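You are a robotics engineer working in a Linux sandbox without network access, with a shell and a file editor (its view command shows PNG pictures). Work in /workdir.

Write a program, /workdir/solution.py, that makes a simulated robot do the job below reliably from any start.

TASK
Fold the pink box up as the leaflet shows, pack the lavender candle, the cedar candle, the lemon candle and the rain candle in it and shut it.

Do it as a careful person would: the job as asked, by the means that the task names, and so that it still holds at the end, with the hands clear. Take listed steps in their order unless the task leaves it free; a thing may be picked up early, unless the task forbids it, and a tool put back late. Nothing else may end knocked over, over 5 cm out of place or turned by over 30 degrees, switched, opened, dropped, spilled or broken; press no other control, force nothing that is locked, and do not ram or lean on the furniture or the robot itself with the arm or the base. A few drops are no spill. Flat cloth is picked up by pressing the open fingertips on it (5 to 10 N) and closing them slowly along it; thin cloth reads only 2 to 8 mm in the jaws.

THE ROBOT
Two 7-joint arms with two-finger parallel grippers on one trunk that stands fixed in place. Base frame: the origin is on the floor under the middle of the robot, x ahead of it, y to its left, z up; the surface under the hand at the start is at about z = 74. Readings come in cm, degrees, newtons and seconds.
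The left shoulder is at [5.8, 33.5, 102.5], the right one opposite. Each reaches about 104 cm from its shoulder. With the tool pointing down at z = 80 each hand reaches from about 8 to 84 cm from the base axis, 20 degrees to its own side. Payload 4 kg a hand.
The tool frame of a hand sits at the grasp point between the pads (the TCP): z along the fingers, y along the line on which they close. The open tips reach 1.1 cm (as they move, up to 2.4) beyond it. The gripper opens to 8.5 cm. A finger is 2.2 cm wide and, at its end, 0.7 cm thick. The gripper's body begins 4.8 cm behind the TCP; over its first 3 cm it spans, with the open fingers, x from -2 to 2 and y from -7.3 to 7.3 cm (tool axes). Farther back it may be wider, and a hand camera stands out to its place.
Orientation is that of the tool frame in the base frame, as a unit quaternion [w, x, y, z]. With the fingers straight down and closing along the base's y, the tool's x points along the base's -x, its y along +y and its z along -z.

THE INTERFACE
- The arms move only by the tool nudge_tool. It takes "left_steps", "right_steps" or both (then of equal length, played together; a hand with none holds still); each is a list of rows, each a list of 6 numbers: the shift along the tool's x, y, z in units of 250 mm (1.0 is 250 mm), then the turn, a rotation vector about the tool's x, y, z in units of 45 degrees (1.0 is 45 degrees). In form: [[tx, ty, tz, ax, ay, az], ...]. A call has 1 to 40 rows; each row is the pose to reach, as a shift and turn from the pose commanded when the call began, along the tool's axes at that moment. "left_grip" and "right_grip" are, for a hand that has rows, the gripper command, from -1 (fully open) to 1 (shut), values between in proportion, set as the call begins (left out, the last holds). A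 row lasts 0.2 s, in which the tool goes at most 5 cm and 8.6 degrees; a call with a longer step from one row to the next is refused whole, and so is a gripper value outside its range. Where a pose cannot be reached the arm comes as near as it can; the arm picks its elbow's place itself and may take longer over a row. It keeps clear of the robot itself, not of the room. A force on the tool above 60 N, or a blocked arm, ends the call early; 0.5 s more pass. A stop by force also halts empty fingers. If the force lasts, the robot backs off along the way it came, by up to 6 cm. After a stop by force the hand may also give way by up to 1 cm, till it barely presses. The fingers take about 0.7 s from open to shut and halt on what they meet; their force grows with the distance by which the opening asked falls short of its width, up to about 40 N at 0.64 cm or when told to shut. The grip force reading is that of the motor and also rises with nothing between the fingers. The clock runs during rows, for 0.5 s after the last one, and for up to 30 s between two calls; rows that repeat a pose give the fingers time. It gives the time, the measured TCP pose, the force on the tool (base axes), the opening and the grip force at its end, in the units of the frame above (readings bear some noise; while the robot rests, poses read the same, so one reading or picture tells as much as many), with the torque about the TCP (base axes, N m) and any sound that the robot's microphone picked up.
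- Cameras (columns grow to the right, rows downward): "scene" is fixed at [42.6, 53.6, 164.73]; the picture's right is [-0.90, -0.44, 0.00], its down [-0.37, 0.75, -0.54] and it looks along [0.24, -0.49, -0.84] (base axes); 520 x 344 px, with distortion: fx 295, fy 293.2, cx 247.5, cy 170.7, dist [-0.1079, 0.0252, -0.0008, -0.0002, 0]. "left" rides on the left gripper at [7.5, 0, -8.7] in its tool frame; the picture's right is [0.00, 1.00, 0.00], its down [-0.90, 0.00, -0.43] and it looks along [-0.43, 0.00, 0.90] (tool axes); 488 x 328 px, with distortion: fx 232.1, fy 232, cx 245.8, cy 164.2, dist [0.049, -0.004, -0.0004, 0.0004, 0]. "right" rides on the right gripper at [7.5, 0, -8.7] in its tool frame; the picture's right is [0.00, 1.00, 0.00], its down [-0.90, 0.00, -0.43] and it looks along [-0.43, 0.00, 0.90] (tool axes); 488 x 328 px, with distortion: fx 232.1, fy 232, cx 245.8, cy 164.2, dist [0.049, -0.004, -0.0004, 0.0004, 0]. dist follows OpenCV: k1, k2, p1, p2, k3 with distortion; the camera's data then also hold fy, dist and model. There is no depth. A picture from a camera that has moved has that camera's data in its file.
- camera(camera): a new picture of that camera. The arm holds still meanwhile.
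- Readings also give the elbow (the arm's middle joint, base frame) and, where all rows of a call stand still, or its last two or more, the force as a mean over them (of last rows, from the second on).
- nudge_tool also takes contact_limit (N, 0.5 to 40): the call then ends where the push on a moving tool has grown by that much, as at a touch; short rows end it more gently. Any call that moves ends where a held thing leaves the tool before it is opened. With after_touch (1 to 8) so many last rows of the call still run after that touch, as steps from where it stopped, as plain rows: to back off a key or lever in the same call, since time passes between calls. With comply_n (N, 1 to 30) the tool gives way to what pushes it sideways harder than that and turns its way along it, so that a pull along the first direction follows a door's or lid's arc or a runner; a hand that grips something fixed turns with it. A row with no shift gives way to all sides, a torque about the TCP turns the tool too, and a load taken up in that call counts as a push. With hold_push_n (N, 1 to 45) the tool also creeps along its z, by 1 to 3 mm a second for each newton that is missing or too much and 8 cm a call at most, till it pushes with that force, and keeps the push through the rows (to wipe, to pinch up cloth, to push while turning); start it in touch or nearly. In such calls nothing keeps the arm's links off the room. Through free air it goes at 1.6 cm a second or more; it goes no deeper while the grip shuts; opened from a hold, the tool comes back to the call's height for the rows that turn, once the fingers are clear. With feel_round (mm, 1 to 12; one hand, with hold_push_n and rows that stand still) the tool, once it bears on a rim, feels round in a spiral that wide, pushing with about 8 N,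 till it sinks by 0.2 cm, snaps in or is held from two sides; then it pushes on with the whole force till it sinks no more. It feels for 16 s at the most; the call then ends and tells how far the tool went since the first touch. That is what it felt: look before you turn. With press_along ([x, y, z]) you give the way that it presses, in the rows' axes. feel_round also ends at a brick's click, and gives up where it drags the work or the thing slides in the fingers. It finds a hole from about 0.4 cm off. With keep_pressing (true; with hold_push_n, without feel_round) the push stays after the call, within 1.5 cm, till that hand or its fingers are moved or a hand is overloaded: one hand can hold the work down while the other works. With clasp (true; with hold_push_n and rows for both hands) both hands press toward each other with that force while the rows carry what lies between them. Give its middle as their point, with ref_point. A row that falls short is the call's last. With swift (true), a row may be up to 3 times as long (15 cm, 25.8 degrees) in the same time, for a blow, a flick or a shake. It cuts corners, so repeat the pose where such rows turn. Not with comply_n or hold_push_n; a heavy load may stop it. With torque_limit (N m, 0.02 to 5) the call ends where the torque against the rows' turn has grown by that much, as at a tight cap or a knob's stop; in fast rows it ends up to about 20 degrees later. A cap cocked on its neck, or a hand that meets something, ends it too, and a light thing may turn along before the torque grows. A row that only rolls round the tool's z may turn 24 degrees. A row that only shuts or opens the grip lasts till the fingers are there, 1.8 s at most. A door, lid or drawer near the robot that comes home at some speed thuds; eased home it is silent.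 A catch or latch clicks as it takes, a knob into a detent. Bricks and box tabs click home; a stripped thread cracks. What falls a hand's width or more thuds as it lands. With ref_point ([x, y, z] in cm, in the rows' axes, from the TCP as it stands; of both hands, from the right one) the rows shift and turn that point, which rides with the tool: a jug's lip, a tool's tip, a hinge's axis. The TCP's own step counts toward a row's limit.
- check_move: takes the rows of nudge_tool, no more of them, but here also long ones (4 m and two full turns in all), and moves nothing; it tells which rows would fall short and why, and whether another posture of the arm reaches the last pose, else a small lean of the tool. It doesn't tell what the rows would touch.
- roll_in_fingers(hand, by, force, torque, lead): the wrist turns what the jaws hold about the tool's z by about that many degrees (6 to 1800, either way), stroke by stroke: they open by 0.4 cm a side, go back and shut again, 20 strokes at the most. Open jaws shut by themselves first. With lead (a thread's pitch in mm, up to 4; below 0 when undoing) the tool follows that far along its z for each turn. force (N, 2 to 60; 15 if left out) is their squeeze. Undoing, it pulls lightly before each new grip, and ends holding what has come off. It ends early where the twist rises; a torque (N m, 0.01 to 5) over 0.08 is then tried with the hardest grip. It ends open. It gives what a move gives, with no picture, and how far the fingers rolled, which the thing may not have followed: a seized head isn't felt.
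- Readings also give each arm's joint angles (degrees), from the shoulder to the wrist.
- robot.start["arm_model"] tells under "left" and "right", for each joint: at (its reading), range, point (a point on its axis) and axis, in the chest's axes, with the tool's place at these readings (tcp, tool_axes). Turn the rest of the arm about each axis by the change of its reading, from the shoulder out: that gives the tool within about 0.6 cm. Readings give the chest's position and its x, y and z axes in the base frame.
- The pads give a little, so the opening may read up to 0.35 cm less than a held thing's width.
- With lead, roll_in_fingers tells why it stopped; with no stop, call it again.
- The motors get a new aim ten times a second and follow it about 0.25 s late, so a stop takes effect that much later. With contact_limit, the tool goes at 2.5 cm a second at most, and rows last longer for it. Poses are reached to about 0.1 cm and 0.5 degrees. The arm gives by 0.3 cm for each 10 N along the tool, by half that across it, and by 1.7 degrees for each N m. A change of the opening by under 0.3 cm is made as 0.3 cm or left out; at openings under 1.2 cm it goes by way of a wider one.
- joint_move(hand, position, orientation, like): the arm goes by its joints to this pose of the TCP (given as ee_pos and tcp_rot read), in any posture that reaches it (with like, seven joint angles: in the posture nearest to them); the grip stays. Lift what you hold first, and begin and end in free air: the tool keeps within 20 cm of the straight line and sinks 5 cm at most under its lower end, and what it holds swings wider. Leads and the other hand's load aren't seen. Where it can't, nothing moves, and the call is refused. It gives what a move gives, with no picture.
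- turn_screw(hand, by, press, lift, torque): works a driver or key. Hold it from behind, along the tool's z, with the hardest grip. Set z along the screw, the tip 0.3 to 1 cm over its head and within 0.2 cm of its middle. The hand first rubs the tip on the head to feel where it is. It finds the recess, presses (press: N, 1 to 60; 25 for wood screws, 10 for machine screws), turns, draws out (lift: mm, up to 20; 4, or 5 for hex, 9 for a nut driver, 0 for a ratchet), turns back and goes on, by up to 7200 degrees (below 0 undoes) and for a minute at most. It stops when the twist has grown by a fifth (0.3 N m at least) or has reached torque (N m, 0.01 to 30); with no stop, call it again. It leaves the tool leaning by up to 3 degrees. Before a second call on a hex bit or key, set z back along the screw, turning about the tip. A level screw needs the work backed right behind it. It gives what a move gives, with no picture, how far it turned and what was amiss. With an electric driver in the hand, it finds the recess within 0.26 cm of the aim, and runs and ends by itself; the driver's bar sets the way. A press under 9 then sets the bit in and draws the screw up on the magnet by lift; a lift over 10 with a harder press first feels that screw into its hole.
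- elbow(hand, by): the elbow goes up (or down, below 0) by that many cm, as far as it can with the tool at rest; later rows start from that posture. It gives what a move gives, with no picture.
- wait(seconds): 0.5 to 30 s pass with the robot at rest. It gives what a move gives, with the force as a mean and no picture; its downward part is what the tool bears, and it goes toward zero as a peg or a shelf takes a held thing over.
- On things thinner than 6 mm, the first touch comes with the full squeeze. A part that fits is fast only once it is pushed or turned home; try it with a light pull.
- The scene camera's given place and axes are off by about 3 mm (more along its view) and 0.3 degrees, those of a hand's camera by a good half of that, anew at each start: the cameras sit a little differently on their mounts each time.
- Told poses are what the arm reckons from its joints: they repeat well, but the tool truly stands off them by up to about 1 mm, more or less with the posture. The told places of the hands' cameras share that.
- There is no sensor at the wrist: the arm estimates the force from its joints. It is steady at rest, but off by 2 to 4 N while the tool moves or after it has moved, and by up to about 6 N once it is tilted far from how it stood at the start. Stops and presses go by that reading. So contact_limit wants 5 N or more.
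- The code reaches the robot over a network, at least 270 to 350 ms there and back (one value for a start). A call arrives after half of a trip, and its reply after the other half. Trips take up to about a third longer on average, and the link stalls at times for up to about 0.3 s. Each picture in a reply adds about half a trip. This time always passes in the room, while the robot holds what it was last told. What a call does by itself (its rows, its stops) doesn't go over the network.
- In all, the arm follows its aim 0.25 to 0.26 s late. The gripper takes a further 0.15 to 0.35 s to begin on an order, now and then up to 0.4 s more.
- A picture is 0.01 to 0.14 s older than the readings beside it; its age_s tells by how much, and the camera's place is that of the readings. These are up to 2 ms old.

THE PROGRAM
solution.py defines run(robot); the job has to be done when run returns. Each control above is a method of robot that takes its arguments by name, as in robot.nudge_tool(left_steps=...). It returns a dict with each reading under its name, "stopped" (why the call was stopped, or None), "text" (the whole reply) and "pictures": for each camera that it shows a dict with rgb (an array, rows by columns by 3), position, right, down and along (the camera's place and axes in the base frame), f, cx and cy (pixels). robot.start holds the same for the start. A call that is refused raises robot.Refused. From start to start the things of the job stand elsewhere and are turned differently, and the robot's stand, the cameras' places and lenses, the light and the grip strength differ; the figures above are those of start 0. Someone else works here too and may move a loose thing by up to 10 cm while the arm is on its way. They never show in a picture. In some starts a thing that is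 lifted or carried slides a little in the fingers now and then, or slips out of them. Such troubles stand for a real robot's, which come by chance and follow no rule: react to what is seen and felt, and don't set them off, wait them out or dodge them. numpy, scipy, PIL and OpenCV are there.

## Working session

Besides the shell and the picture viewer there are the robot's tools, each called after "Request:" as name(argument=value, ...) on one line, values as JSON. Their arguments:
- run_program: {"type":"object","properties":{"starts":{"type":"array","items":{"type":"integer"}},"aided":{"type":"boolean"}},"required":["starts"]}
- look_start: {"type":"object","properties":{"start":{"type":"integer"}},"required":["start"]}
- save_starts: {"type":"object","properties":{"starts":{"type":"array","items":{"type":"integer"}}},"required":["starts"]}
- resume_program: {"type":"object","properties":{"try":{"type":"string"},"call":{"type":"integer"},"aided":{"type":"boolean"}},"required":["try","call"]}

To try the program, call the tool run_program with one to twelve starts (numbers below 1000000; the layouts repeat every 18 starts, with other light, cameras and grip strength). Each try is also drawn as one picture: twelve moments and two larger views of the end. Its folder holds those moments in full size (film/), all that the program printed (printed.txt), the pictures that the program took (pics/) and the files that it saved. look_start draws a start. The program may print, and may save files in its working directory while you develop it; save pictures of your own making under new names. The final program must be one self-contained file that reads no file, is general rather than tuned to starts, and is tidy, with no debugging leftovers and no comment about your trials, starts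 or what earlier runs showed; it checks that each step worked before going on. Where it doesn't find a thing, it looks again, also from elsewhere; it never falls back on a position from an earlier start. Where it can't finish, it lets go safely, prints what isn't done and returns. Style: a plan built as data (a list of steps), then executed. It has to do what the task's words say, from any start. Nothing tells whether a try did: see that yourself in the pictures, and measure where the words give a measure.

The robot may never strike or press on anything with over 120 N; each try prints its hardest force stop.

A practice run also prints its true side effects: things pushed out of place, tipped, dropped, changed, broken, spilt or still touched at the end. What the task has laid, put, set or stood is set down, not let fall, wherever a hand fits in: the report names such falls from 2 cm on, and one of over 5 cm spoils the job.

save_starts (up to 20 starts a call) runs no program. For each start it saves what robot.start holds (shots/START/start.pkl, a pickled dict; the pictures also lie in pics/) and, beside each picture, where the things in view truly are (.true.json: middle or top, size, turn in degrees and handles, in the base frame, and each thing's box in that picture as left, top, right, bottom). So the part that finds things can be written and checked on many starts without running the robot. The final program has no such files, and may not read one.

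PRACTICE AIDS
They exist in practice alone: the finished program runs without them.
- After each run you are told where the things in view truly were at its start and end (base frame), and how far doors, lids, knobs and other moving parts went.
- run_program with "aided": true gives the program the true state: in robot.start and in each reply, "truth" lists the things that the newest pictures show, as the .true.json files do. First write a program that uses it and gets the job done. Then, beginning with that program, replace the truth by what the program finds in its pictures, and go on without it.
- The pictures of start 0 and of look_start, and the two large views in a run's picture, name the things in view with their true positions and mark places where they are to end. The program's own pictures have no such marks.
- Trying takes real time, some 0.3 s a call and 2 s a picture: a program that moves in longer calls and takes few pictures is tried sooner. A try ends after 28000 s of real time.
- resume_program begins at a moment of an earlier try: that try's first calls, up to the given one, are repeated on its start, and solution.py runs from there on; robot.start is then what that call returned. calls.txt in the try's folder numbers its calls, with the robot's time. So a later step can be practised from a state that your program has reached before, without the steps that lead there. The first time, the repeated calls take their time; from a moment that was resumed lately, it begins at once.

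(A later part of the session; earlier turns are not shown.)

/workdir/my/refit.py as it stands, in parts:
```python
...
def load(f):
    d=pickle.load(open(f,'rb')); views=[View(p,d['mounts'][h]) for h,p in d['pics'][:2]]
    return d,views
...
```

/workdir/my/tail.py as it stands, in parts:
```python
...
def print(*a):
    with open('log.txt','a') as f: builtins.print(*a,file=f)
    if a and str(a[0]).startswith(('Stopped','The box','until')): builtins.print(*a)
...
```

```bash
cd /workdir && cat src/2_vision.py
```

```text
# ---------------------------------------------------------------- pictures

class View:
    """A picture of a hand camera, undistorted and white-balanced on the grey table."""

    def __init__(self, picture, mount):
        self.mount = mount
        self.told_eye = np.array(picture['position'], float)
        self.told_axes = Rotation.from_matrix(np.column_stack([picture[k] for k in ('right', 'down', 'along')])).as_matrix()
        self.focal = np.array([picture['f'], picture.get('fy', picture['f'])])
        self.centre = np.array([picture['cx'], picture['cy']])
        lens = np.array([[self.focal[0], 0, self.centre[0]], [0, self.focal[1], self.centre[1]], [0, 0, 1]])
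        rgb = cv2.undistort(np.asarray(picture['rgb'], np.float32), lens, np.array(picture.get('dist', [0] * 5), float))
        self.rgb = rgb * self._balance(rgb)
        red, green, blue = np.moveaxis(self.rgb, 2, 0)
        magenta = cv2.GaussianBlur(red + blue - 2 * green, (0, 0), 0.5)
        dark = cv2.morphologyEx(np.uint8(self.rgb.max(2) < 55), cv2.MORPH_OPEN, np.ones((7, 7)))
        purple = cv2.morphologyEx(np.uint8((blue > red - 5) & (magenta > 35)), cv2.MORPH_OPEN, np.ones((3, 3)))
        self.dark = np.float32(cv2.dilate(dark, np.ones((3, 3)), borderType=cv2.BORDER_CONSTANT, borderValue=1))
        self.hidden = np.float32(cv2.dilate(dark | purple, np.ones((7, 7))))
        self.pink = np.clip(magenta / 50, 0, 1)
        self.hue, self.saturation, self.value = np.moveaxis(cv2.cvtColor(self.rgb, cv2.COLOR_RGB2HSV), 2, 0)
        self.grey = np.float32((self.saturation < 0.15) & (self.value > 65) & (self.value < 175))

    def _balance(self, rgb):
        """Gains that bring the table to a neutral grey of a set brightness."""
        rows, columns = np.mgrid[0:rgb.shape[0]:3, 0:rgb.shape[1]:3]
        colours = rgb[rows, columns]
        spots = self.on_level(np.dstack([columns, rows]), TABLE)
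        greyish = (colours.max(2) > 65) & (np.ptp(colours, axis=2) < 0.2 * colours.max(2))
        table = greyish & (spots[..., 0] > 50) & (spots[..., 0] < 82) & (abs(spots[..., 1]) < 62)
        if table.sum() < 100:
            return np.ones(3, np.float32)
        grey = np.median(colours[table], axis=0)
        return np.float32(130 / grey)

    @property
    def eye(self):
        return self.told_eye + self.told_axes @ self.mount[:3]

    @property
    def axes(self):
        return self.told_axes @ cv2.Rodrigues(np.radians(self.mount[3:]))[0]

    def project(self, points):
        local = (points - self.eye) @ self.axes
        return local[..., :2] / np.maximum(local[..., 2:], 0.1) * self.focal + self.centre

    def rays(self, pixels):
        flat = (pixels - self.centre) / self.focal
        return unit(np.concatenate([flat, np.ones_like(flat[..., :1])], axis=-1) @ self.axes.T)

    def on_level(self, pixels, z):
        """Where the rays through these pixels meet the level z."""
        rays = self.rays(pixels)
        return self.eye + rays * (z - self.eye[2]) / np.minimum(rays[..., 2:], -1e-3)

    def sample(self, image, pixels, outside=0.0):
        return map_coordinates(image, [pixels[..., 1], pixels[..., 0]], order=1, cval=outside)

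    def sees(self, pixels):
        return self.sample(self.hidden, pixels, outside=1.0) < 0.01


def ground(xs, ys, z):
    """A level grid of points, with x along its rows' index."""
    x, y = np.meshgrid(xs, ys, indexing='ij')
    return np.dstack([x, y, np.full(x.shape, z)])


# ---------------------------------------------------------------- fitting the box to pictures

Match = namedtuple('Match', 'view panel points normals target weight found')
UNSCANNED = ('wall top',)  # too narrow to be told from the inner wall that hangs on it


def place_roughly(views, box, yaws):
    """The shift and turn on the table under which the box's pink best covers the pink that is seen."""
    cell, reach, half = 0.5, 40, 100
    span = np.arange(-half, half + 1) * cell
    wide = np.arange(-half - reach, half + reach + 1) * cell
    layers = []
    for view in views:
        pixels = view.project(ground(box.x + wide, box.y + wide, TABLE))
        seen = np.float32((view.sample(view.pink, pixels) - 0.5) * view.sees(pixels))
        layers.append((seen, np.float32(box.cast(view.eye, unit(ground(box.x + span, box.y + span, TABLE) - view.eye))[1] > 0)))
    best = (-np.inf, box)
    for yaw in yaws:
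        spin = cv2.getRotationMatrix2D((half, half), yaw, 1)
        score = sum(cv2.matchTemplate(seen, cv2.warpAffine(model, spin, model.shape), cv2.TM_CCORR)
                    for seen, model in layers)
        spot = np.array(np.unravel_index(score.argmax(), score.shape))
        if score.max() > best[0]:
            best = (score.max(), box.moved(*(spot - reach) * cell, yaw))
    return best[1]


def match_edges(view, box, names, reach):
    """Across each visible edge of these panels, slide the model's colour profile along the picture's."""
    step, half = 0.5, 8
    frames = box.frames()
    names = [name for name in PANELS if name in names]
    panel = np.concatenate([[name] * len(PANELS[name].points) for name in names])
    flat = np.vstack([PANELS[name].points for name in names])
    points = np.vstack([PANELS[name].points @ frames[name][0].T + frames[name][1] for name in names])
    tangents = np.vstack([PANELS[name].tangents @ frames[name][0].T for name in names])
    pixels = view.project(points)
    along = view.project(points + 0.1 * tangents) - pixels
    normals = unit(along[:, ::-1] * [1, -1] + 1e-9)
    free = box.cast(view.eye, unit(points - view.eye))[0] > np.linalg.norm(points - view.eye, axis=1) - 0.8
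    keep = free & view.sees(pixels + 4 * normals) & view.sees(pixels - 4 * normals)
    panel, flat, pixels, normals = panel[keep], flat[keep], pixels[keep], normals[keep]

    def across(count, spacing=step):
        return pixels[:, None] + normals[:, None] * (np.arange(-count, count + 1) * spacing)[:, None]

    model = np.float32(box.cast(view.eye, view.rays(across(2 * half, step / 2)))[1] > 0)
    model = gaussian_filter1d(model, 1.0 / (step / 2), axis=1, order=1, mode='nearest')[:, ::2] * 2
    model *= np.hanning(2 * half + 3)[1:-1] ** 0.5
    shifts = int(reach / step) + 1
    line = across(half + shifts)
    seen = gaussian_filter1d(view.sample(view.pink, line), 1.0, axis=1, order=1, mode='nearest') * view.sees(line)
    energy = np.sum(model ** 2, axis=1)
    windows = np.lib.stride_tricks.sliding_window_view(seen, 2 * half + 1, axis=1)
    score = np.einsum('nsk,nk->ns', windows, model) / (energy[:, None] + 1e-6)
    best = (np.minimum(score, 1.5) * (1 - 0.3 * np.linspace(-1, 1, score.shape[1]) ** 2))[:, 1:-1].argmax(1) + 1
    before, peak, after = (score[np.arange(len(best)), best + k] for k in (-1, 0, 1))
    shift = (best - shifts + np.clip(0.5 * (after - before) / np.maximum(2 * peak - before - after, 1e-3), -1, 1)) * step
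    sharp = energy > 0.02
    return Match(view, panel[sharp], flat[sharp], normals[sharp], (pixels + normals * shift[:, None])[sharp],
                 np.minimum(energy / 0.1, 1)[sharp], np.clip((peak[sharp] - 0.2) / 0.4, 0, 1))


def misfit(match, frames):
    """How far, in pixels, each matched edge point of the model lies from where it was found."""
    points = np.empty_like(match.points)
    for name in set(match.panel):
        own = match.panel == name
        points[own] = match.points[own] @ frames[name][0].T + frames[name][1]
    return np.sum((match.view.project(points) - match.target) * match.normals, axis=1)


def refine(views, box, slack, ignored=(), mounts=(), reaches=(7, 4, 2.5, 2)):
    """Adjust the box's place, its creases (each by about its slack) and the given camera mounts to the edges."""
    creases = [name for name in slack if name not in ignored]
    prior = np.r_[3, 3, 6, [slack[name] for name in creases], np.tile([0.17] * 6, len(mounts))]
    start = np.r_[box.x, box.y, box.yaw, [box[name] for name in creases], np.ravel(mounts)]
    mean = np.r_[start[:3 + len(creases)], np.zeros(6 * len(mounts))]

    def build(values):
        for i, mount in enumerate(mounts):
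            mount[:] = values[3 + len(creases) + 6 * i:][:6]
        return Box(*values[:3], {**box.folds, **dict(zip(creases, values[3:]))})

    def misfits(values):
        frames = build(values).frames()
        return np.concatenate([misfit(match, frames) for match in matches])

    values = start
    for reach in reaches:
        matches = [match_edges(view, build(values), set(PANELS) - set(ignored), reach) for view in views]
        trust = np.concatenate([match.weight * match.found for match in matches])
        error = misfits(values)
        slopes = np.column_stack([(misfits(values + 0.01 * e) - error) / 0.01 for e in np.eye(len(values))])
        change = np.zeros(len(values))
        for scale in np.geomspace(reach, reach / 3.5, 5):
            weighted = slopes.T * (trust / (1 + ((error + slopes @ change) / scale) ** 2) ** 2)
            change = np.linalg.solve(weighted @ slopes + np.diag(prior ** -2), (mean - values) / prior ** 2 - weighted @ error)
        values = values + change
    return build(values)


def support(views, box, names, reach=1.5):
    """How many edge points of these panels the pictures bear out, and how many they could."""
    matches = [match_edges(view, box, names, reach) for view in views]
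    return sum(m.weight @ m.found for m in matches), sum(m.weight.sum() for m in matches)


def region(view, boxes, names):
    """A grid of those pixels that these panels cover in any of the boxes."""
    mask = np.zeros(view.pink.shape, np.uint8)
    for frames in map(Box.frames, boxes):
        for name in names:
            corners = view.project(PANELS[name].corners @ frames[name][0].T + frames[name][1])
            cv2.fillConvexPoly(mask, np.int32(np.clip(corners, -2000, 2000)), 1)
    mask = (cv2.dilate(mask, np.ones((5, 5))) > 0) & (view.hidden == 0)
    sparse = (rows + 2 * columns) % 5 == 0
    return rows[sparse], columns[sparse]


def mismatches(views, boxes, names):
    """For each box, how badly it explains where these panels show pink, and that each is evenly shaded."""
    costs = np.zeros(len(boxes))
    for view in views:
        rows, columns = region(view, boxes, names)
        rays, pink, tone = view.rays(np.column_stack([columns, rows])), view.pink[rows, columns], view.saturation[rows, columns]
        for i, box in enumerate(boxes):
            panel = box.cast(view.eye, rays)[1]
            weight = pink * (panel > 0)
            usual = np.bincount(panel, weight * tone, 1) / (np.bincount(panel, weight, 1) + 1e-6)
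            costs[i] += np.sum((pink - (panel > 0)) ** 2) + weight @ np.minimum(((tone - usual[panel]) / 0.2) ** 2, 1)
    return costs


def scan(views, box, crease):
    """The box with one crease set to the fold that explains the pictures best."""
    boxes = [box.folded({crease: angle}) for angle in np.arange(-45.0 if 'ear' in crease.split() else -6.0, 121, 3)]
    return boxes[mismatches(views, boxes, family([crease])).argmin()]


def borne_out(views, box, names=PANELS):
    """The share of the box's visible edges that the pictures bear out."""
    found, possible = support(views, box, names)
    return found / max(possible, 40)


def fit_box(views, box, expected):
    """Fit the box anew after a step that should have left these creases at about these folds."""
    loose = family(expected)
    steady = set(PANELS) - loose
    slack = {name: 3.0 for name in CREASES if box[name] > 5}
    placed = refine(views, box.folded(expected), slack, loose)
    if borne_out(views, placed, steady) < 0.65:
        other = refine(views, place_roughly(views, box.folded(expected), range(-24, 25, 4)), slack, loose)
        placed = max(placed, other, key=lambda guess: borne_out(views, guess, steady))
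    names = [name for name in expected if name not in UNSCANNED]
    starts = [(placed, names), (placed, names[::-1]), (placed.folded({name: box[name] for name in names}), names)]
    guesses = []
    for guess, order in starts[:3 if len(names) > 1 else 1]:
        for name in order:
            guess = scan(views, guess, name)
        guesses.append(refine(views, guess, {**slack, **dict.fromkeys(expected, 6.0)}, reaches=(4, 2.5, 2)))
    return guesses[mismatches(views, guesses, loose).argmin()]


# ---------------------------------------------------------------- the candles and the table's edge

CANDLE_HUES = {'lavender': (255, 300), 'cedar': (75, 150), 'lemon': (41, 65), 'rain': (200, 240)}
LABEL_RADIUS, CANDLE_RADIUS, CANDLE_HEIGHT = 2.25, 2.55, 3.4
ROUND = np.array([(cos(a), sin(a)) for a in range(0, 360, 10)])


def fit_label(view, contour):
    """The middle of a candle's round label from its outline in a picture; None if that is not such a disc."""
    hull = cv2.polylines(np.zeros(view.dark.shape, np.uint8), [cv2.convexHull(contour)], True, 1)
    pixels = cv2.findContours(hull, cv2.RETR_EXTERNAL, cv2.CHAIN_APPROX_NONE)[0][0][:, 0].astype(float)
    outline = view.on_level(pixels, TABLE + CANDLE_HEIGHT)[:, :2]
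    free = outline[view.sample(view.dark, pixels) < 0.01]
    if len(free) < 30 or not 0.6 < cv2.contourArea(np.float32(outline)) / (np.pi * LABEL_RADIUS ** 2) < 1.5:
        return None
    middle = outline.mean(0)
    for scale in (2, 1, 0.5, 0.3, 0.2, 0.2):
        ways, error = unit(free - middle), np.linalg.norm(free - middle, axis=1) - LABEL_RADIUS
        weighted = ways.T / (1 + (error / scale) ** 2)
        middle = middle + np.linalg.solve(weighted @ ways + 0.01 * np.eye(2), weighted @ error)
    on_circle = abs(error) < 0.3
    covered = np.unique((ways[on_circle] @ ROUND.T).argmax(1))
    return middle if on_circle.mean() > 0.7 and len(covered) >= 22 else None


def find_candle(views, name):
    """The foot of a candle, from the camera that looks most nearly down on its label; None if none sees that."""
    low, high = CANDLE_HUES[name]
    sightings = []
    for view in views:
        chroma = view.saturation * view.value
        coloured = np.uint8((view.hue > low) & (view.hue < high) & (view.saturation > 0.25) & (view.value > 60))
        _, labels = cv2.connectedComponents(coloured)
        for label in np.flatnonzero(np.bincount(labels.ravel())[1:] > 100) + 1:
            blob = labels == label
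            vivid = np.uint8(blob & (chroma > 0.55 * np.percentile(chroma[blob], 80)))
            for contour in cv2.findContours(vivid, cv2.RETR_EXTERNAL, cv2.CHAIN_APPROX_NONE)[0]:
                middle = fit_label(view, contour) if len(contour) > 30 else None
                if middle is not None:
                    sightings.append(np.r_[middle, TABLE, np.linalg.norm(middle - view.eye[:2])])
    return min(sightings, key=lambda sighting: sighting[3])[:3] if sightings else None


def find_edge(views):
    """The table's front edge, where its grey ends against the wooden floor: its x at y = 0 and its slope."""
    xs, ys, run = np.arange(38, 66, 0.1), np.arange(-50, 51.0), 12
    points = []
    for view in views:
        pixels = view.project(ground(xs, ys, TABLE))
        wood = view.sample(np.float32((view.hue > 15) & (view.hue < 45) & (view.saturation > 0.2)), pixels)
        grey = view.sample(view.grey, pixels)
        before, after = (np.lib.stride_tricks.sliding_window_view(image, run, axis=0).mean(2) for image in (wood, grey))
        step = before[:-run] + after[run:]
        points += [(xs[i + run], y) for i, y, best in zip(step.argmax(0), ys, step.max(0))
                   if best > 1.7 and xs[i + run] < view.eye[0] - 3]
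    if len(points) < 20:
        return None
    x, y = np.array(points).T
    terms, line = np.column_stack([np.ones_like(y), y]), np.array([np.median(x), 0])
    for scale in (2, 1, 0.5, 0.3):
        weighted = terms.T / (1 + ((x - terms @ line) / scale) ** 2) ** 2
        line = np.linalg.solve(weighted @ terms + np.diag([0, 300]), weighted @ x)
    return line


def is_bare(views, spot):
    """Whether some picture shows bare table all round this spot."""
    patch = spot + np.array([(*(radius * way), 0) for radius in (2, 4, 6) for way in ROUND])
    return any(view.sample(view.grey, view.project(patch)).mean() > 0.97 for view in views)
```

```bash
cd /workdir && cat src/3_hands.py; cat my/build.py; ls runs | tail -15; ls runs/060_start125 runs/060_start125/pics; cat runs/060_start125/printed.txt
```

```text
# ---------------------------------------------------------------- the hands

HANDS = ('left', 'right')
OUTWARD = {'left': 1, 'right': -1}
OTHER = {'left': 'right', 'right': 'left'}
OPEN = 8.5
USUAL_POSTURE = [-15, 30, -45, 85, 20, 75, 0]
Pose = namedtuple('Pose', 'position axes')
# Balls that fill the open hand from its fingertips to its camera: their middles in the tool's axes, and their radii.
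HAND_BALLS = np.array([(x, side * y, z, radius) for side in (-1, 1) for x, y, z, radius in (
    (0, 4.4, 0.3, 1.0), (0, 4.4, -1.5, 1.2), (0, 5.2, -3.5, 1.6), (0, 5.3, -6.3, 2.2), (0, 0.5, -10, 4.2), (7, 2.5, -10, 3))])


class Trouble(Exception):
    """A move or a look that did not go as planned; the step may be tried again."""


def tool(x=0, y=0, roll=0):
    """The tool pointing down with its camera on the far side, rolled, then leaned with the wrist toward x and y."""
    return turn(X, -y) @ turn(Y, x) @ turn(Z, roll) @ np.diag([1.0, -1.0, -1.0])


def shifted(pose, by):
    return Pose(pose.position + by, pose.axes)


def drawn_back(pose, rise):
    """The pose taken back along its fingers until it is this much higher."""
    return shifted(pose, pose.axes[:, 2] * rise / pose.axes[2, 2])


def clearance(obstacles, poses):
    """The least room that the open hand leaves, in any of these poses, to the points in a tree."""
    middles = np.array([pose.position + HAND_BALLS[:, :3] @ pose.axes.T for pose in poses])
    return np.min(obstacles.query(middles, distance_upper_bound=8)[0] - HAND_BALLS[:, 3])


def wrist(pose):
    return pose.position - 31 * pose.axes[:, 2]


def rotation_between(axes, other):
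    """Rotation vector, in degrees about the first axes, that takes them to the other."""
    return Rotation.from_matrix(axes.T @ other).as_rotvec(degrees=True)


def blend(pose, other, share):
    spin = Rotation.from_rotvec(rotation_between(pose.axes, other.axes) * share, degrees=True)
    return Pose(pose.position + (other.position - pose.position) * share, pose.axes @ spin.as_matrix())


def gap(pose, other):
    """Distance and angle between two poses."""
    return np.array([np.linalg.norm(other.position - pose.position), np.linalg.norm(rotation_between(pose.axes, other.axes))])


def fingertip(box, point, lean, width=0.0, aside=0.0):
    """The pose that puts the fingers' ends at a point of the box's frame; aside picks a place across the jaws."""
    length = np.sqrt(5.75 ** 2 - (width / 2 - 0.57) ** 2) - 3.3
    axes = box.axes @ lean
    return Pose(box.at(point) - axes @ [0, aside, length], axes)


def descent(box, spot, lean):
    """Poses from high over a spot of the card to just over it; a spot on the raised lid is swung down to the table."""
    reach = max(0, -8.65 - spot[1])
    rise = box['back wall'] + box['lid'] if reach else 0
    low = CARD + abs(lean[2]) @ (1.1, 0.72, 0) + 0.7
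    return [fingertip(box, np.array([spot[0], spot[1] + reach, 0]) + turn(X, -angle) @ (0, -reach, height), lean)
            for angle, height in ((rise, 11), (rise, low), (rise / 2, low), (0, low))]


def behind_panel(box, hinge, leaves, length, angle, lean, overlap=1.2, lowest=-np.inf):
    """The pose in which the shut fingers push a panel, folded by this angle, from behind and near its free edge."""
    along, face = leaves * cos(angle) + Z * sin(angle), Z * cos(angle) - leaves * sin(angle)
    axis = np.cross(leaves, Z)
    fingers = unit(lean[:, 2] - axis * (lean[:, 2] @ axis))
    front = np.cross(axis, fingers)
    front *= np.sign(front @ (face - along))
    on_edge = fingers @ face < 0
    contact = np.array([*hinge, CARD / 2]) + length * along - CARD / 2 * face + overlap * (fingers if on_edge else -along)
    tip = contact - front * (abs(front @ lean) @ [0.8, 0.42, 0]) + 0.3 * (fingers - (front if on_edge else face))
    return fingertip(box, (tip[0], tip[1], max(tip[2], lowest)), lean)


class Hands:
    """Both arms, moved through poses given in the base frame."""

    def __init__(self, robot):
        self.robot, self.reply = robot, robot.start
        self.model = robot.start['arm_model']
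        self.aim = {hand: self.pose(hand) for hand in HANDS}
        self.mounts = {hand: np.zeros(6) for hand in HANDS}
        self.sounds = ''

    def pose(self, hand):
        w, x, y, z = self.reply[f'{hand}_tcp_rot']
        return Pose(np.array(self.reply[f'{hand}_ee_pos'], float), Rotation.from_quat([x, y, z, w]).as_matrix())

    def width(self, hand):
        return self.reply[f'{hand}_width']

    def force(self, hand):
        return np.array(self.reply[f'{hand}_contact_force'], float)

    def look(self, hand):
        return View(self.robot.camera(camera=hand)['pictures'][hand], self.mounts[hand])

    def reaches(self, hand, pose):
        """Whether the wrist comes to lie within the arm's length from the shoulder."""
        shoulder = np.add(self.reply['chest position'], self.model[hand]['point'][1])
        return 27 < np.linalg.norm(wrist(pose) - shoulder) < 72.5

    def within_reach(self, hand, pose):
        """The pose, brought toward the robot as far as the arm's length asks."""
        nearer = [shifted(pose, -X * by) for by in range(20)]
        return next((pose for pose in nearer if self.reaches(hand, shifted(pose, X))), nearer[-1])

    def rolled(self, hand, pose):
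        """A way to the pose that rolls the tool in the direction which keeps the last joint nearer its middle."""
        start, model = self.aim[hand], self.model[hand]
        relative = start.axes.T @ pose.axes
        twist = np.degrees(np.arctan2(relative[1, 0] - relative[0, 1], relative[0, 0] + relative[1, 1]))
        sense = np.dot(model['axis'][6], model['tool_axes'][2])
        twist = min((twist - 360, twist, twist + 360), key=lambda t: abs(self.reply[f'{hand}_joint angles'][6] + sense * t) + 0.1 * abs(t))
        unrolled = Pose(pose.position, pose.axes @ turn(Z, -twist))
        legs = int(abs(twist) // 100) + 1
        way = [blend(start, unrolled, (i + 1) / legs) for i in range(legs)]
        return [Pose(leg.position, leg.axes @ turn(Z, twist * (i + 1) / legs)) for i, leg in enumerate(way)]

    def grip(self, hand, width):
        self.move({hand: [self.aim[hand]] * 2}, grips={hand: width})

    def lift(self, hand, by):
        self.move({hand: [shifted(self.aim[hand], Z * by)]})

    def move(self, ways, pace=4.0, spin=8.0, grips=None, touch=None, loaded=False):
        """Take each hand through its poses, leg by leg together, by pace cm and spin degrees a row at most.

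        With touch, the move ends where the push has grown by that many newtons, and True is returned.
        """
        options = {f'{hand}_grip': 1 - 2 * width / OPEN for hand, width in (grips or {}).items()}
        if touch:
            options['contact_limit'] = touch
        rows = self._rows(ways, pace, spin)
        for _ in range(len(rows) + 3):
            if not rows:
                return False
            batch, before = rows[:self._batch_size(rows)], dict(self.aim)
            stopped = self._send(batch, options)
            if not stopped:
                rows = rows[len(batch):]
                self._check_arrival(batch[-1])
                if 'left' in ways and pace > 1:
                    self._tuck_elbow()
            elif 'held thing' in stopped and not loaded:
                last = min(range(len(batch)), key=lambda i: sum(gap(batch[i][h], self.aim[h]) @ [1, 0.2] for h in batch[i]))
                rows = self._rows({hand: [row.get(hand, before[hand]) for row in rows[last:]] for hand in HANDS}, pace, spin)
            elif touch and 'held thing' not in stopped:
                return True
            else:
                raise Trouble(stopped)
        raise Trouble('the move keeps being stopped')

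    def _rows(self, ways, pace, spin):
        rows, start = [], {hand: self.aim[hand] for hand in ways}
        for leg in range(max(len(way) for way in ways.values())):
            end = {hand: way[min(leg, len(way) - 1)] for hand, way in ways.items()}
            count = int(max(max(gap(start[hand], end[hand]) / [pace, spin]) for hand in ways) - 1e-6) + 1
            rows += [{hand: blend(start[hand], end[hand], (i + 1) / count) for hand in ways} for i in range(count)]
            start = end
        return rows

    def _batch_size(self, rows):
        """How many rows go into one call: it may neither turn a tool too far nor swing the left arm far outward."""
        limit = max(wrist(self.aim['left'])[1] + 8, 36)
        for i, row in enumerate(rows[1:40], 1):
            if any(gap(self.aim[hand], pose)[1] > 120 for hand, pose in row.items()):
                return i
            if 'left' in row and wrist(row['left'])[1] > limit:
                return i
        return min(len(rows), 40)

    def _tuck_elbow(self):
        """Keep the left elbow high and inward, away from the wall beside the table."""
        if self.reply['left_elbow'][1] > 48:
            try:
                self.reply = self.robot.elbow(hand='left', by=12)
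            except self.robot.Refused:
                pass

    def _send(self, rows, options):
        steps = {}
        for hand in rows[0]:
            start = self.aim[hand]
            steps[f'{hand}_steps'] = [np.r_[(row[hand].position - start.position) @ start.axes / 25,
                                            rotation_between(start.axes, row[hand].axes) / 45].tolist() for row in rows]
        try:
            self.reply = self.robot.nudge_tool(**steps, **options)
        except self.robot.Refused as refusal:
            raise Trouble(f'a move was refused: {refusal}') from None
        self.sounds += ' '.join(line for line in self.reply['text'].splitlines() if line.startswith('heard'))
        self.aim.update({hand: self.pose(hand) for hand in HANDS} if self.reply['stopped'] else rows[-1])
        return self.reply['stopped']

    def _check_arrival(self, row):
        for hand, pose in row.items():
            if np.any(gap(pose, self.pose(hand)) > [3.0, 5.0]):
                self.aim[hand] = self.pose(hand)
                raise Trouble(f'the {hand} hand fell short of its pose')

    def settle(self):
        """In free air: undo a shoulder that is turned over, and drop any offset between the poses asked for and reached."""
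        for hand in HANDS:
            if self.reply[f'{hand}_joint angles'][1] < -10:
                try:
                    self.reply = self.robot.joint_move(hand=hand, position=self.reply[f'{hand}_ee_pos'],
                                                       orientation=self.reply[f'{hand}_tcp_rot'], like=USUAL_POSTURE)
                    self.aim[hand] = self.pose(hand)
                except self.robot.Refused as refusal:
                    print(f'the {hand} arm keeps its posture: {refusal}')
            if np.any(gap(self.aim[hand], self.pose(hand)) > [0.2, 0.7]):
                self.aim[hand] = self.pose(hand)
"""build.py final | [cheat] [until=..] [verbose=a,b] [from=RUN:CALL] [goal=..]"""
import sys,glob,json
src=''.join(open(f).read() for f in sorted(glob.glob('/workdir/src/*.py')))
if 'final' not in sys.argv:
    DEV={}
    for a in sys.argv[1:]:
        k,_,v=a.partition('=')
        if k=='from':
            r,c=v.split(':'); d=glob.glob(f'/workdir/runs/{r}*')[0]
            S=[json.loads(l) for l in open(d+'/states.txt')]
            DEV['state']=[s for s in S if s['call']<=int(c)][-1]; DEV['call']=int(c); print(d,c)
        else: DEV[k]=v.split(',') if k=='verbose' else (v or True)
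    src+='\nDEV='+repr(DEV)+open('/workdir/my/tail.py').read()
    if 'exp' in DEV: src+='\n'+open('/workdir/my/'+DEV['exp']+'.py').read()
open('/workdir/solution.py','w').write(src); compile(src,'s','exec')
057_start38
058_start53
059_start53
060_start108
060_start109
060_start111
060_start112
060_start113
060_start115
060_start116
060_start118
060_start120
060_start122
060_start124
060_start125
runs/060_start125:
calls.txt
film
film.png
pics
printed.txt
solution.py

runs/060_start125/pics:
000_left.json
000_left.png
000_right.json
000_right.png
000_scene.json
000_scene.png
006_left.json
006_left.png
007_right.json
007_right.png
010_left.json
010_left.png
011_right.json
011_right.png
014_left.json
014_left.png
015_right.json
015_right.png
017_left.json
017_left.png
018_right.json
018_right.png
024_right.json
024_right.png
035_left.json
035_left.png
037_right.json
037_right.png
042_right.json
042_right.png
055_left.json
055_left.png
056_right.json
056_right.png
061_left.json
061_left.png
062_right.json
062_right.png
067_left.json
067_left.png
068_right.json
068_right.png
073_left.json
073_left.png
074_right.json
074_right.png
079_left.json
079_left.png
080_right.json
080_right.png
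085_left.json
085_left.png
086_right.json
086_right.png
091_left.json
091_left.png
092_right.json
092_right.png
097_left.json
097_left.png
098_right.json
098_right.png
move the candles out of the way: the lemon candle is not in the jaws
move the candles out of the way: there is no free spot for the lemon candle
move the candles out of the way: there is no free spot for the lemon candle
move the candles out of the way: there is no free spot for the lemon candle
move the candles out of the way: there is no free spot for the lemon candle
move the candles out of the way: there is no free spot for the lemon candle
move the candles out of the way: there is no free spot for the lemon candle
move the candles out of the way: there is no free spot for the lemon candle
Stopped at: move the candles out of the way. Not done: kink the far side; fold up the near side; fold up the far side; turn in the back ears; turn in the front ears; crease the inner wall; lift the front wall; roll the front wall over the ears; press the tabs home; raise the back wall; kink the far wing; fold up the near wing; fold up the far wing; crease the flap; push the tray back onto the table; pack the lavender candle; pack the cedar candle; pack the lemon candle; pack the rain candle; shut the lid.
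```

```bash
cd /workdir && cat my/mont.py; cat my/tail.py; sed -n 1,60p runs/060_start125/calls.txt | cut -c1-220; python3 my/mont.py runs/060_start125/pics/000_scene.png runs/060_start125/pics/024_right.png runs/060_start125/pics/037_right.png runs/060_start125/pics/042_right.png runs/060_start125/pics/056_right.png runs/060_start125/pics/011_right.png s=1
```

```text
import sys
from PIL import Image, ImageDraw
fs=[f for f in sys.argv[1:] if not f.startswith('s=')]; sc=float(([f[2:] for f in sys.argv if f.startswith('s=')] or [1])[0])
w,h=int(490*sc),int(330*sc); n=max(1,1500//w)
W=Image.new('RGB',(w*min(n,len(fs)),h*((len(fs)+n-1)//n)))
for i,f in enumerate(fs):
    im=Image.open(f); im=im.resize((w,h),Image.LANCZOS); ImageDraw.Draw(im).text((3,3),f[-28:],fill=(255,255,0)); W.paste(im,(i%n*w,i//n*h))
W.save('/workdir/my/z.png')


# ================================================================ development tail
import json, pickle, time, builtins
def print(*a):
    with open('log.txt','a') as f: builtins.print(*a,file=f)
    if a and str(a[0]).startswith(('Stopped','The box','until')): builtins.print(*a)
_SHORT={'right side':'near side','left side':'far side','right front ear':'near front ear','left front ear':'far front ear','right back ear':'near back ear','left back ear':'far back ear','lid flap':'flap','right lid wing':'near wing','left lid wing':'far wing'}
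_AB=lambda n:n[0].upper()+'G' if 'wing' in n else ''.join(w[0] for w in n.split()).upper() if ' ' in n else n.upper()
class _Spy:
    def __init__(s,robot):
        s.r=robot; s.Refused=robot.Refused; s.start=robot.start; s.n=DEV.get('call',0); s.truth={}; s.pics=[]; s.maxE=0; s.near={}; s.t=0; s.note(robot.start); s.maxF={'left':0,'right':0}
        if not s.start.get('pictures') or 'left' not in s.start['pictures'] or 'right' not in s.start['pictures']:
            s.start=dict(s.start); s.start['pictures']={h:s.camera(camera=h)['pictures'][h] for h in HANDS}
        if 'arm_model' not in s.start: s.start=dict(s.start,arm_model=DEV['state']['model'])
    def note(s,r):
        for t in r.get('truth',[]) or []: s.truth[t['name']]=t
        s.t=r.get('t',s.t)
    def __getattr__(s,name):
        f=getattr(s.r,name)
        def call(**kw):
            r=f(**kw); s.n+=1; s.note(r)
            if name=='camera': s.pics.append((kw['camera'],r['pictures'][kw['camera']])); return r
            s.maxE=max(s.maxE,r['left_elbow'][1])
            for h in HANDS:
                for j,(q,rg) in enumerate(zip(r[h+'_joint angles'],s.start['arm_model'][h]['range'])):
                    m=min(q-rg[0],rg[1]-q)
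                    if m<12: s.near[h[0].upper()+str(j+1)]=min(m,s.near.get(h[0].upper()+str(j+1),99))
            if name=='joint_move': print('   joint_move',kw['hand'],[round(x) for x in r[kw['hand']+'_joint angles']])
            for h in HANDS: s.maxF[h]=max(s.maxF[h],np.linalg.norm(r[h+'_contact_force']))
            ex=[l.replace('the force on the tool changed by as much as was asked','touch').split('; the commanded pose')[0][:170] for l in r['text'].split('\n') if l and not l.startswith(('t:','left_','right_','chest','left joints','right joints','hardest','stops so far'))]
            if ex and name!='elbow' and not (len(ex)==1 and 'contact_limit' in kw and not r['stopped']): print(f'   >> {s.n} {name}',ex)
            if DEV.get('verbose') and any(v in getattr(s,'goal','') for v in DEV['verbose']):
                f1=lambda v:'['+' '.join(f'{x:.1f}' for x in v)+']'
                b=_true_box(s,None); loc=(lambda p:b.local(p)) if b else (lambda p:p)
                now={t['name'] for t in r.get('truth',[]) or []}
                fo=' '.join(f"{_AB(_SHORT.get(n[9:],n[9:]))}={t['now']:.1f}" for n,t in sorted(s.truth.items()) if 'now' in t and abs(t['now'])>1.5 and n in now)
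                print(f"    {s.n} {name[:5]} L{f1(loc(r['left_ee_pos']))}F{f1(r['left_contact_force'])}w{r['left_width']:.1f} R{f1(loc(r['right_ee_pos']))}F{f1(r['right_contact_force'])}w{r['right_width']:.1f} E{r['left_elbow'][1]:.0f}"+(' J'+str([round(x) for x in r[DEV['joints']+'_joint angles']]) if 'joints' in DEV else ''), f'({b.x:.1f} {b.y:.1f} {b.yaw:.1f})' if b else '',fo)
            return r
        return call
def _true_box(s,old):
    T=s.truth
    if 'pink box' not in T: return None
    b=T['pink box']; yaw=(b['yaw']+360)%360-180; c=np.array(b['centre'][:2])
    loc={'pink box back wall':(0,-8.65),'pink box front wall':(0,8.65),'pink box right side':(-8.15,0),'pink box left side':(8.15,0)}
    P=[(np.zeros(2),c)]+[(np.array(v),np.array(T[n]['pivot'][:2])) for n,v in loc.items() if n in T and np.linalg.norm(np.array(T[n]['pivot'][:2])-c-turn(Z,yaw)[:2,:2]@v)<0.3]
    if len(P)>=3:
        a=np.array([p[0] for p in P]); w=np.array([p[1] for p in P]); am=a.mean(0); wm=w.mean(0); a=a-am; w=w-wm
        yaw=np.degrees(np.arctan2((a[:,0]*w[:,1]-a[:,1]*w[:,0]).sum(),(a*w).sum())); c=wm-turn(Z,yaw)[:2,:2]@am
    folds=dict(old.folds) if old else dict.fromkeys(CREASES,0.0)
    for n,t in T.items():
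        if 'now' in t and n.startswith('pink box'): folds[_SHORT.get(n[9:],n[9:])]=t['now']
    return Box(c[0],c[1],yaw,folds)
_bx=lambda b:[float(b.x),float(b.y),float(b.yaw),{k:float(v) for k,v in b.folds.items()}]
_observe=Job.observe
def _obs(self,expected):
    s=self.hands.robot; prior=self.box; s.pics=[]; t0=time.process_time()
    try: views=_observe(self,expected); ratio=borne_out(views,self.box)
    except GiveUp:
        views=None; ratio=0
    b=self.box; t=_true_box(s,prior)
    line=f"  #{s.n} t{s.t:.0f} look x{len(s.pics)//2} r{ratio:.2f} cpu{time.process_time()-t0:.1f} E{s.maxE:.0f} F{s.maxF['left']:.0f}/{s.maxF['right']:.0f} ({b.x:.1f} {b.y:.1f} {b.yaw:.1f})"; s.maxE=0; s.maxF={'left':0,'right':0}
    if self.edge is not None: line+=f' in {self.inset(12):.1f}/{self.inset(-32):.1f}'
    if t:
        line+=f' err({b.x-t.x:.2f} {b.y-t.y:.2f} {b.yaw-t.yaw:.1f}) '+' '.join(f'{_AB(n)}={b[n]:.0f}/{t[n]:.0f}' for n in CREASES if n in expected or abs(b[n]-t[n])>3.5 or abs(b[n]-prior[n])>3)
        line+=' '+' '.join(f"{n[:3]}~{np.linalg.norm(p[:2]-s.truth[n+' candle']['centre'][:2]):.1f}" for n,p in self.candles.items() if n+' candle' in s.truth and np.linalg.norm(p[:2]-s.truth[n+' candle']['centre'][:2])>0.35)
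    else: line+=' '+' '.join(f'{_AB(n)}={b[n]:.0f}' for n in CREASES if n in expected or abs(b[n]-prior[n])>3)
    print(line+''.join(f' !{k}:{v:.0f}' for k,v in s.near.items())); s.near={}
    pickle.dump(dict(pics=s.pics,prior=_bx(prior),expected=expected,fit=_bx(b),true=t and _bx(t),mounts=self.hands.mounts,truth=s.truth,goal=s.goal),open(f'look_{s.n:04d}.pkl','wb'))
    if t and DEV.get('cheat'): self.box=t; return views or [View(p,self.hands.mounts[h]) for h,p in s.pics]
    if views is None: raise GiveUp('find the box')
    return views
Job.observe=_obs
_achieve=Job.achieve
def _ach(self,step):
    s=self.hands.robot
    def action(job):
        s.goal=step.goal
        st=dict(call=s.n,step=self.number,box=_bx(self.box),edge=None if self.edge is None else list(map(float,self.edge)),candles={k:list(map(float,v)) for k,v in self.candles.items()},peaks={k:float(v) for k,v in self.peaks.items()},mounts={k:list(map(float,v)) for k,v in self.hands.mounts.items()},sounds=self.hands.sounds,model=self.hands.model,extra={k:v for k,v in vars(self).items() if isinstance(v,(bool,int,float,str))})
        open('states.txt','a').write(json.dumps(st)+'\n')
        print(f'== {s.n} {step.goal}')
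        s.last={h:0 for h in HANDS}
        return step.action(job)
    return _achieve(self,step._replace(action=action))
Job.achieve=_ach
def run(robot):
    spy=_Spy(robot); job=Job(spy); first=0
    st=DEV.get('state')
    if st:
        first=st['step']; job.box=Box(*st['box']); job.edge=st['edge'] and np.array(st['edge']); job.candles={k:np.array(v) for k,v in st['candles'].items()}; job.peaks=st['peaks']; job.hands.sounds=st['sounds']
        vars(job).update(st['extra'])
        for h in HANDS: job.hands.mounts[h][:]=st['mounts'][h]
        if 'goal' in DEV: first=[i for i,p in enumerate(PLAN) if DEV['goal'] in p.goal][0]
        global is_bare
        is_bare=lambda v,s:True
    if 'exp' in DEV:
        spy.goal='exp'; DEV['verbose']=DEV.get('verbose',[])+['exp']
        if not experiment(job): return
    for number,step in list(enumerate(PLAN))[first:]:
        job.number=number
        try: job.achieve(step)
        except (GiveUp,Trouble) as failure:
            job.back_off(); print(f'Stopped at: {failure}. Not done: {step.goal}'); return
        if number==0: print('edge',job.edge,'mounts',{h:m.round(2).tolist() for h,m in job.hands.mounts.items()},{k:v[:2].round(1).tolist() for k,v in job.candles.items()})
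        if DEV.get('until') and DEV['until'] in step.goal: print('until reached',spy.n); return
    print('The box is folded, packed and shut.',spy.n,spy.t)
1 3.9 s nudge_tool
2 6.6 s nudge_tool
3 8.9 s nudge_tool
4 11.0 s nudge_tool
5 11.5 s camera
6 12.1 s camera
7 15.9 s nudge_tool
8 16.3 s camera
9 16.9 s camera
10 18.7 s nudge_tool
11 19.1 s camera
12 19.7 s camera
13 23.1 s nudge_tool
14 23.4 s camera
15 24.0 s camera
16 26.6 s nudge_tool
17 28.4 s nudge_tool
18 31.1 s nudge_tool
19 31.5 s camera
20 32.9 s nudge_tool
21 35.7 s nudge_tool
22 37.3 s nudge_tool
23 39.3 s nudge_tool
24 42.1 s nudge_tool
25 43.8 s nudge_tool
26 46.3 s nudge_tool
27 48.6 s nudge_tool
28 49.1 s camera
29 49.6 s camera
30 53.0 s nudge_tool
31 54.8 s nudge_tool
32 56.7 s nudge_tool
33 57.2 s camera
34 58.5 s nudge_tool
35 61.9 s nudge_tool
36 64.5 s nudge_tool
37 66.8 s nudge_tool
38 68.6 s nudge_tool
39 70.5 s nudge_tool
40 72.0 s nudge_tool
41 75.9 s nudge_tool
42 78.9 s nudge_tool
43 79.2 s camera
44 79.8 s camera
45 82.2 s nudge_tool
46 83.9 s nudge_tool
47 85.2 s nudge_tool
48 85.5 s camera
49 86.1 s camera
50 88.6 s nudge_tool
51 90.2 s nudge_tool
52 91.5 s nudge_tool
53 91.9 s camera
54 92.5 s camera
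55 94.9 s nudge_tool
56 96.6 s nudge_tool
57 97.9 s nudge_tool
58 98.3 s camera
59 98.8 s camera
60 101.2 s nudge_tool
```

View /workdir/my/z.png

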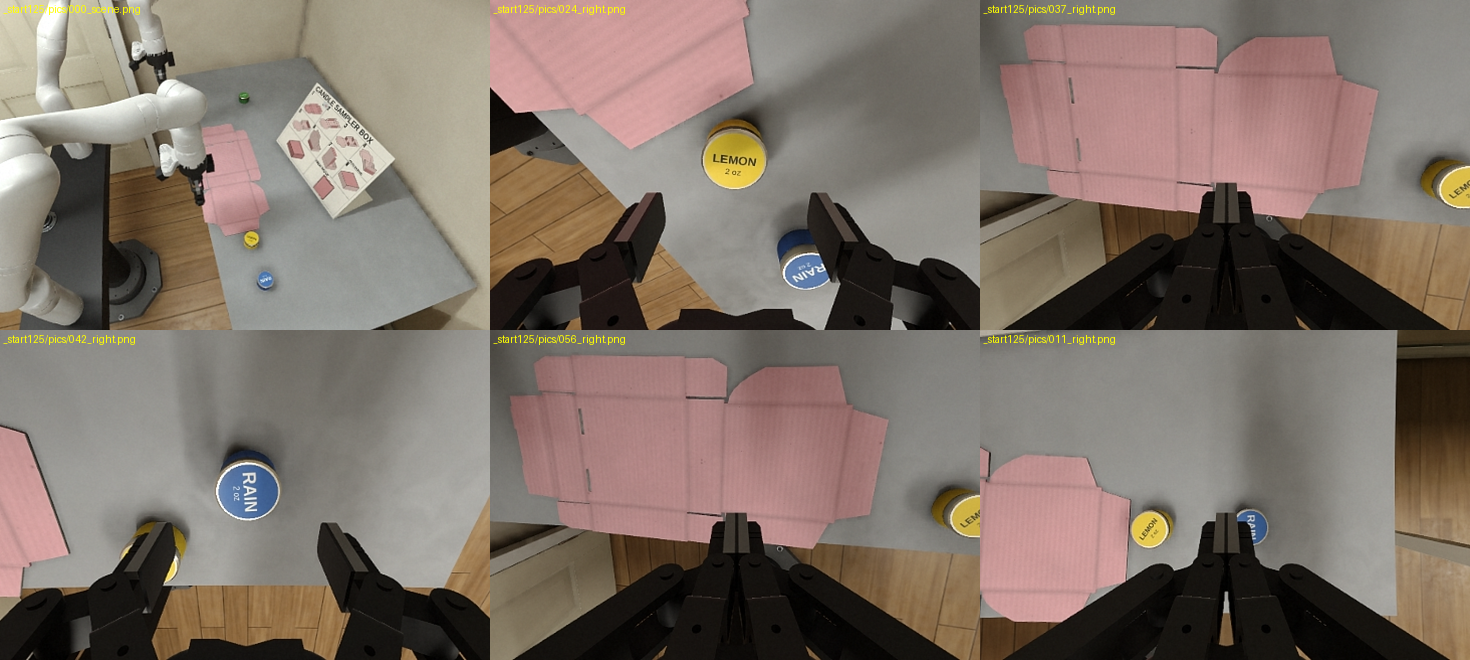

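```bash
cd /workdir && ls shots | head -50; ls shots/0 shots/0/pics; cat my/g1.py; python3 - <<'E'
import json,glob
for s in range(18):
    T={}
    for f in glob.glob(f'shots/{s}/pics/*.true.json'):
        d=json.load(open(f))
        for t in (d if isinstance(d,list) else d.get('things',[])): T[t['name']]=t
    print(s,{k.replace(' candle','')[:6]:[round(x) for x in v['centre'][:2]] for k,v in T.items() if 'centre' in v and (k=='pink box' or not k.startswith('pink box'))}, round(T['pink box']['yaw']) if 'pink box' in T else None)
E
```

```text
0
1
10
11
12
13
14
15
16
17
2
3
4
5
6
7
8
9
shots/0:
pics
start.pkl

shots/0/pics:
000_left.json
000_left.png
000_left.true.json
000_right.json
000_right.png
000_right.true.json
000_scene.json
000_scene.png
000_scene.true.json
import json,sys,time,numpy as np,glob,pickle
src=''.join(open(f).read() for f in sorted(glob.glob('/workdir/src/*.py'))); exec(src)
S=[json.loads(l) for l in open('runs/051_start19/states.txt')]; st=[s for s in S if s['call']<=296][-1]
job=Job.__new__(Job); job.box=Box(*st['box']); job.candles={k:np.array(v) for k,v in st['candles'].items()}
job.hands=Hands.__new__(Hands); job.hands.model=st['model']; job.hands.reply={'chest position':[0,0,102.48]}
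for loc in [(8.9,-39.6),(4.7,-35.4),(4,-33),(0,-31),(4,-29),(4,-26),(11,-30),(11,-20),(12,-10),(11,0),(0,12),(5,15),(28,-23),(20,40),(25,30)]:
    job.candles['rain']=job.box.at((*loc,0)); t=time.time()
    h,p=job.grasp('rain'); t=time.time()-t
    z=p.axes[:,2]; print(loc,h,'wrist dir',(-z).round(2),'cam',p.axes[:,0].round(2),'room %.1f'%clearance(job.obstacles('rain'),[drawn_back(p,r) for r in np.arange(0,20,1.)]),'%.2fs'%t)
0 {'pink b': [67, 6], 'lavend': [67, 42], 'cedar': [58, 39], 'lemon': [63, -35], 'rain': [74, -32]} -179
1 {'pink b': [64, 0], 'lavend': [66, 28], 'cedar': [63, 39], 'lemon': [84, -36], 'rain': [68, -40]} 170
2 {'pink b': [66, 8], 'lavend': [60, 39], 'cedar': [71, 47], 'lemon': [68, -37], 'rain': [80, -36]} 178
3 {'pink b': [66, 4], 'lavend': [69, 36], 'cedar': [86, 30], 'lemon': [75, -34], 'rain': [83, -31]} 168
4 {'pink b': [66, 4], 'lavend': [54, 22], 'cedar': [54, 31], 'lemon': [52, -38], 'rain': [73, -42]} -172
5 {'pink b': [68, 6], 'lavend': [59, 33], 'cedar': [73, 37], 'lemon': [60, -31], 'rain': [66, -42]} 170
6 {'pink b': [66, 7], 'lavend': [59, 43], 'cedar': [74, 39], 'lemon': [61, -34], 'rain': [57, -25]} -170
7 {'pink b': [66, 11], 'lavend': [56, 34], 'cedar': [62, 48], 'lemon': [77, -25]} 177
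8 {'pink b': [65, 15], 'lavend': [71, 36], 'cedar': [78, 45], 'lemon': [72, -29], 'rain': [60, -42]} 168
9 {'pink b': [66, 3], 'lavend': [63, 39], 'cedar': [54, 32], 'lemon': [76, -25], 'rain': [65, -34]} 167
10 {'pink b': [65, -3], 'lavend': [86, 26], 'cedar': [58, 26], 'lemon': [64, -41], 'rain': [83, -48]} -177
11 {'pink b': [65, 3], 'lavend': [66, 33], 'cedar': [68, 41], 'lemon': [83, -31], 'rain': [72, -35]} 171
12 {'pink b': [62, 7], 'lavend': [56, 50], 'cedar': [51, 40], 'lemon': [54, -27], 'rain': [87, -23]} -174
13 {'pink b': [63, 4], 'lavend': [84, 32], 'cedar': [63, 41], 'lemon': [58, -33], 'rain': [81, -48]} 173
14 {'pink b': [65, 17], 'lavend': [57, 39], 'cedar': [65, 47], 'lemon': [59, -41], 'rain': [77, -34]} -162
15 {'pink b': [64, 3], 'lavend': [52, 30], 'cedar': [69, 36], 'lemon': [84, -34], 'rain': [55, -46]} 169
16 {'pink b': [66, 14], 'lavend': [81, 42], 'cedar': [62, 44], 'lemon': [54, -34], 'rain': [65, -29]} -177
17 {'pink b': [66, 13], 'lavend': [59, 47], 'cedar': [85, 47], 'lemon': [66, -25], 'rain': [67, -39]} 178
```

```bash
cd /workdir && python3 my/mont.py runs/060_start125/pics/010_left.png runs/060_start125/pics/014_left.png runs/060_start125/pics/015_right.png runs/060_start125/pics/017_left.png runs/060_start125/pics/018_right.png runs/060_start125/pics/006_left.png s=1; grep -h "^edge" runs/05[0-9]*/log.txt | cut -c1-40 | sort | uniq | head -30
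```

```text
edge [ 4.83663193e+01 -1.02361068e-03] m
edge [ 4.83875849e+01 -2.37272518e-04] m
edge [ 4.84238809e+01 -2.24152944e-05] m
edge [ 4.84350018e+01 -1.91047825e-03] m
edge [ 4.84379716e+01 -1.62902732e-03] m
edge [ 4.85100887e+01 -9.51451932e-04] m
edge [ 4.85556366e+01 -2.78920882e-03] m
edge [ 4.85616125e+01 -1.94021818e-03] m
edge [ 4.85677521e+01 -9.00577625e-05] m
edge [ 4.85938392e+01 -3.82762886e-03] m
edge [ 4.86287118e+01 -1.78388779e-03] m
edge [ 5.33795887e+01 -3.19693807e-05] m
edge [ 5.33927346e+01 -1.97293740e-05] m
edge [ 5.33983593e+01 -9.92009728e-04] m
edge [ 5.34180127e+01 -3.03640747e-03] m
edge [ 5.34379682e+01 -7.14112096e-04] m
edge [ 5.34547041e+01 -9.61513887e-04] m
edge [5.34288806e+01 1.09661212e-04] mou
```

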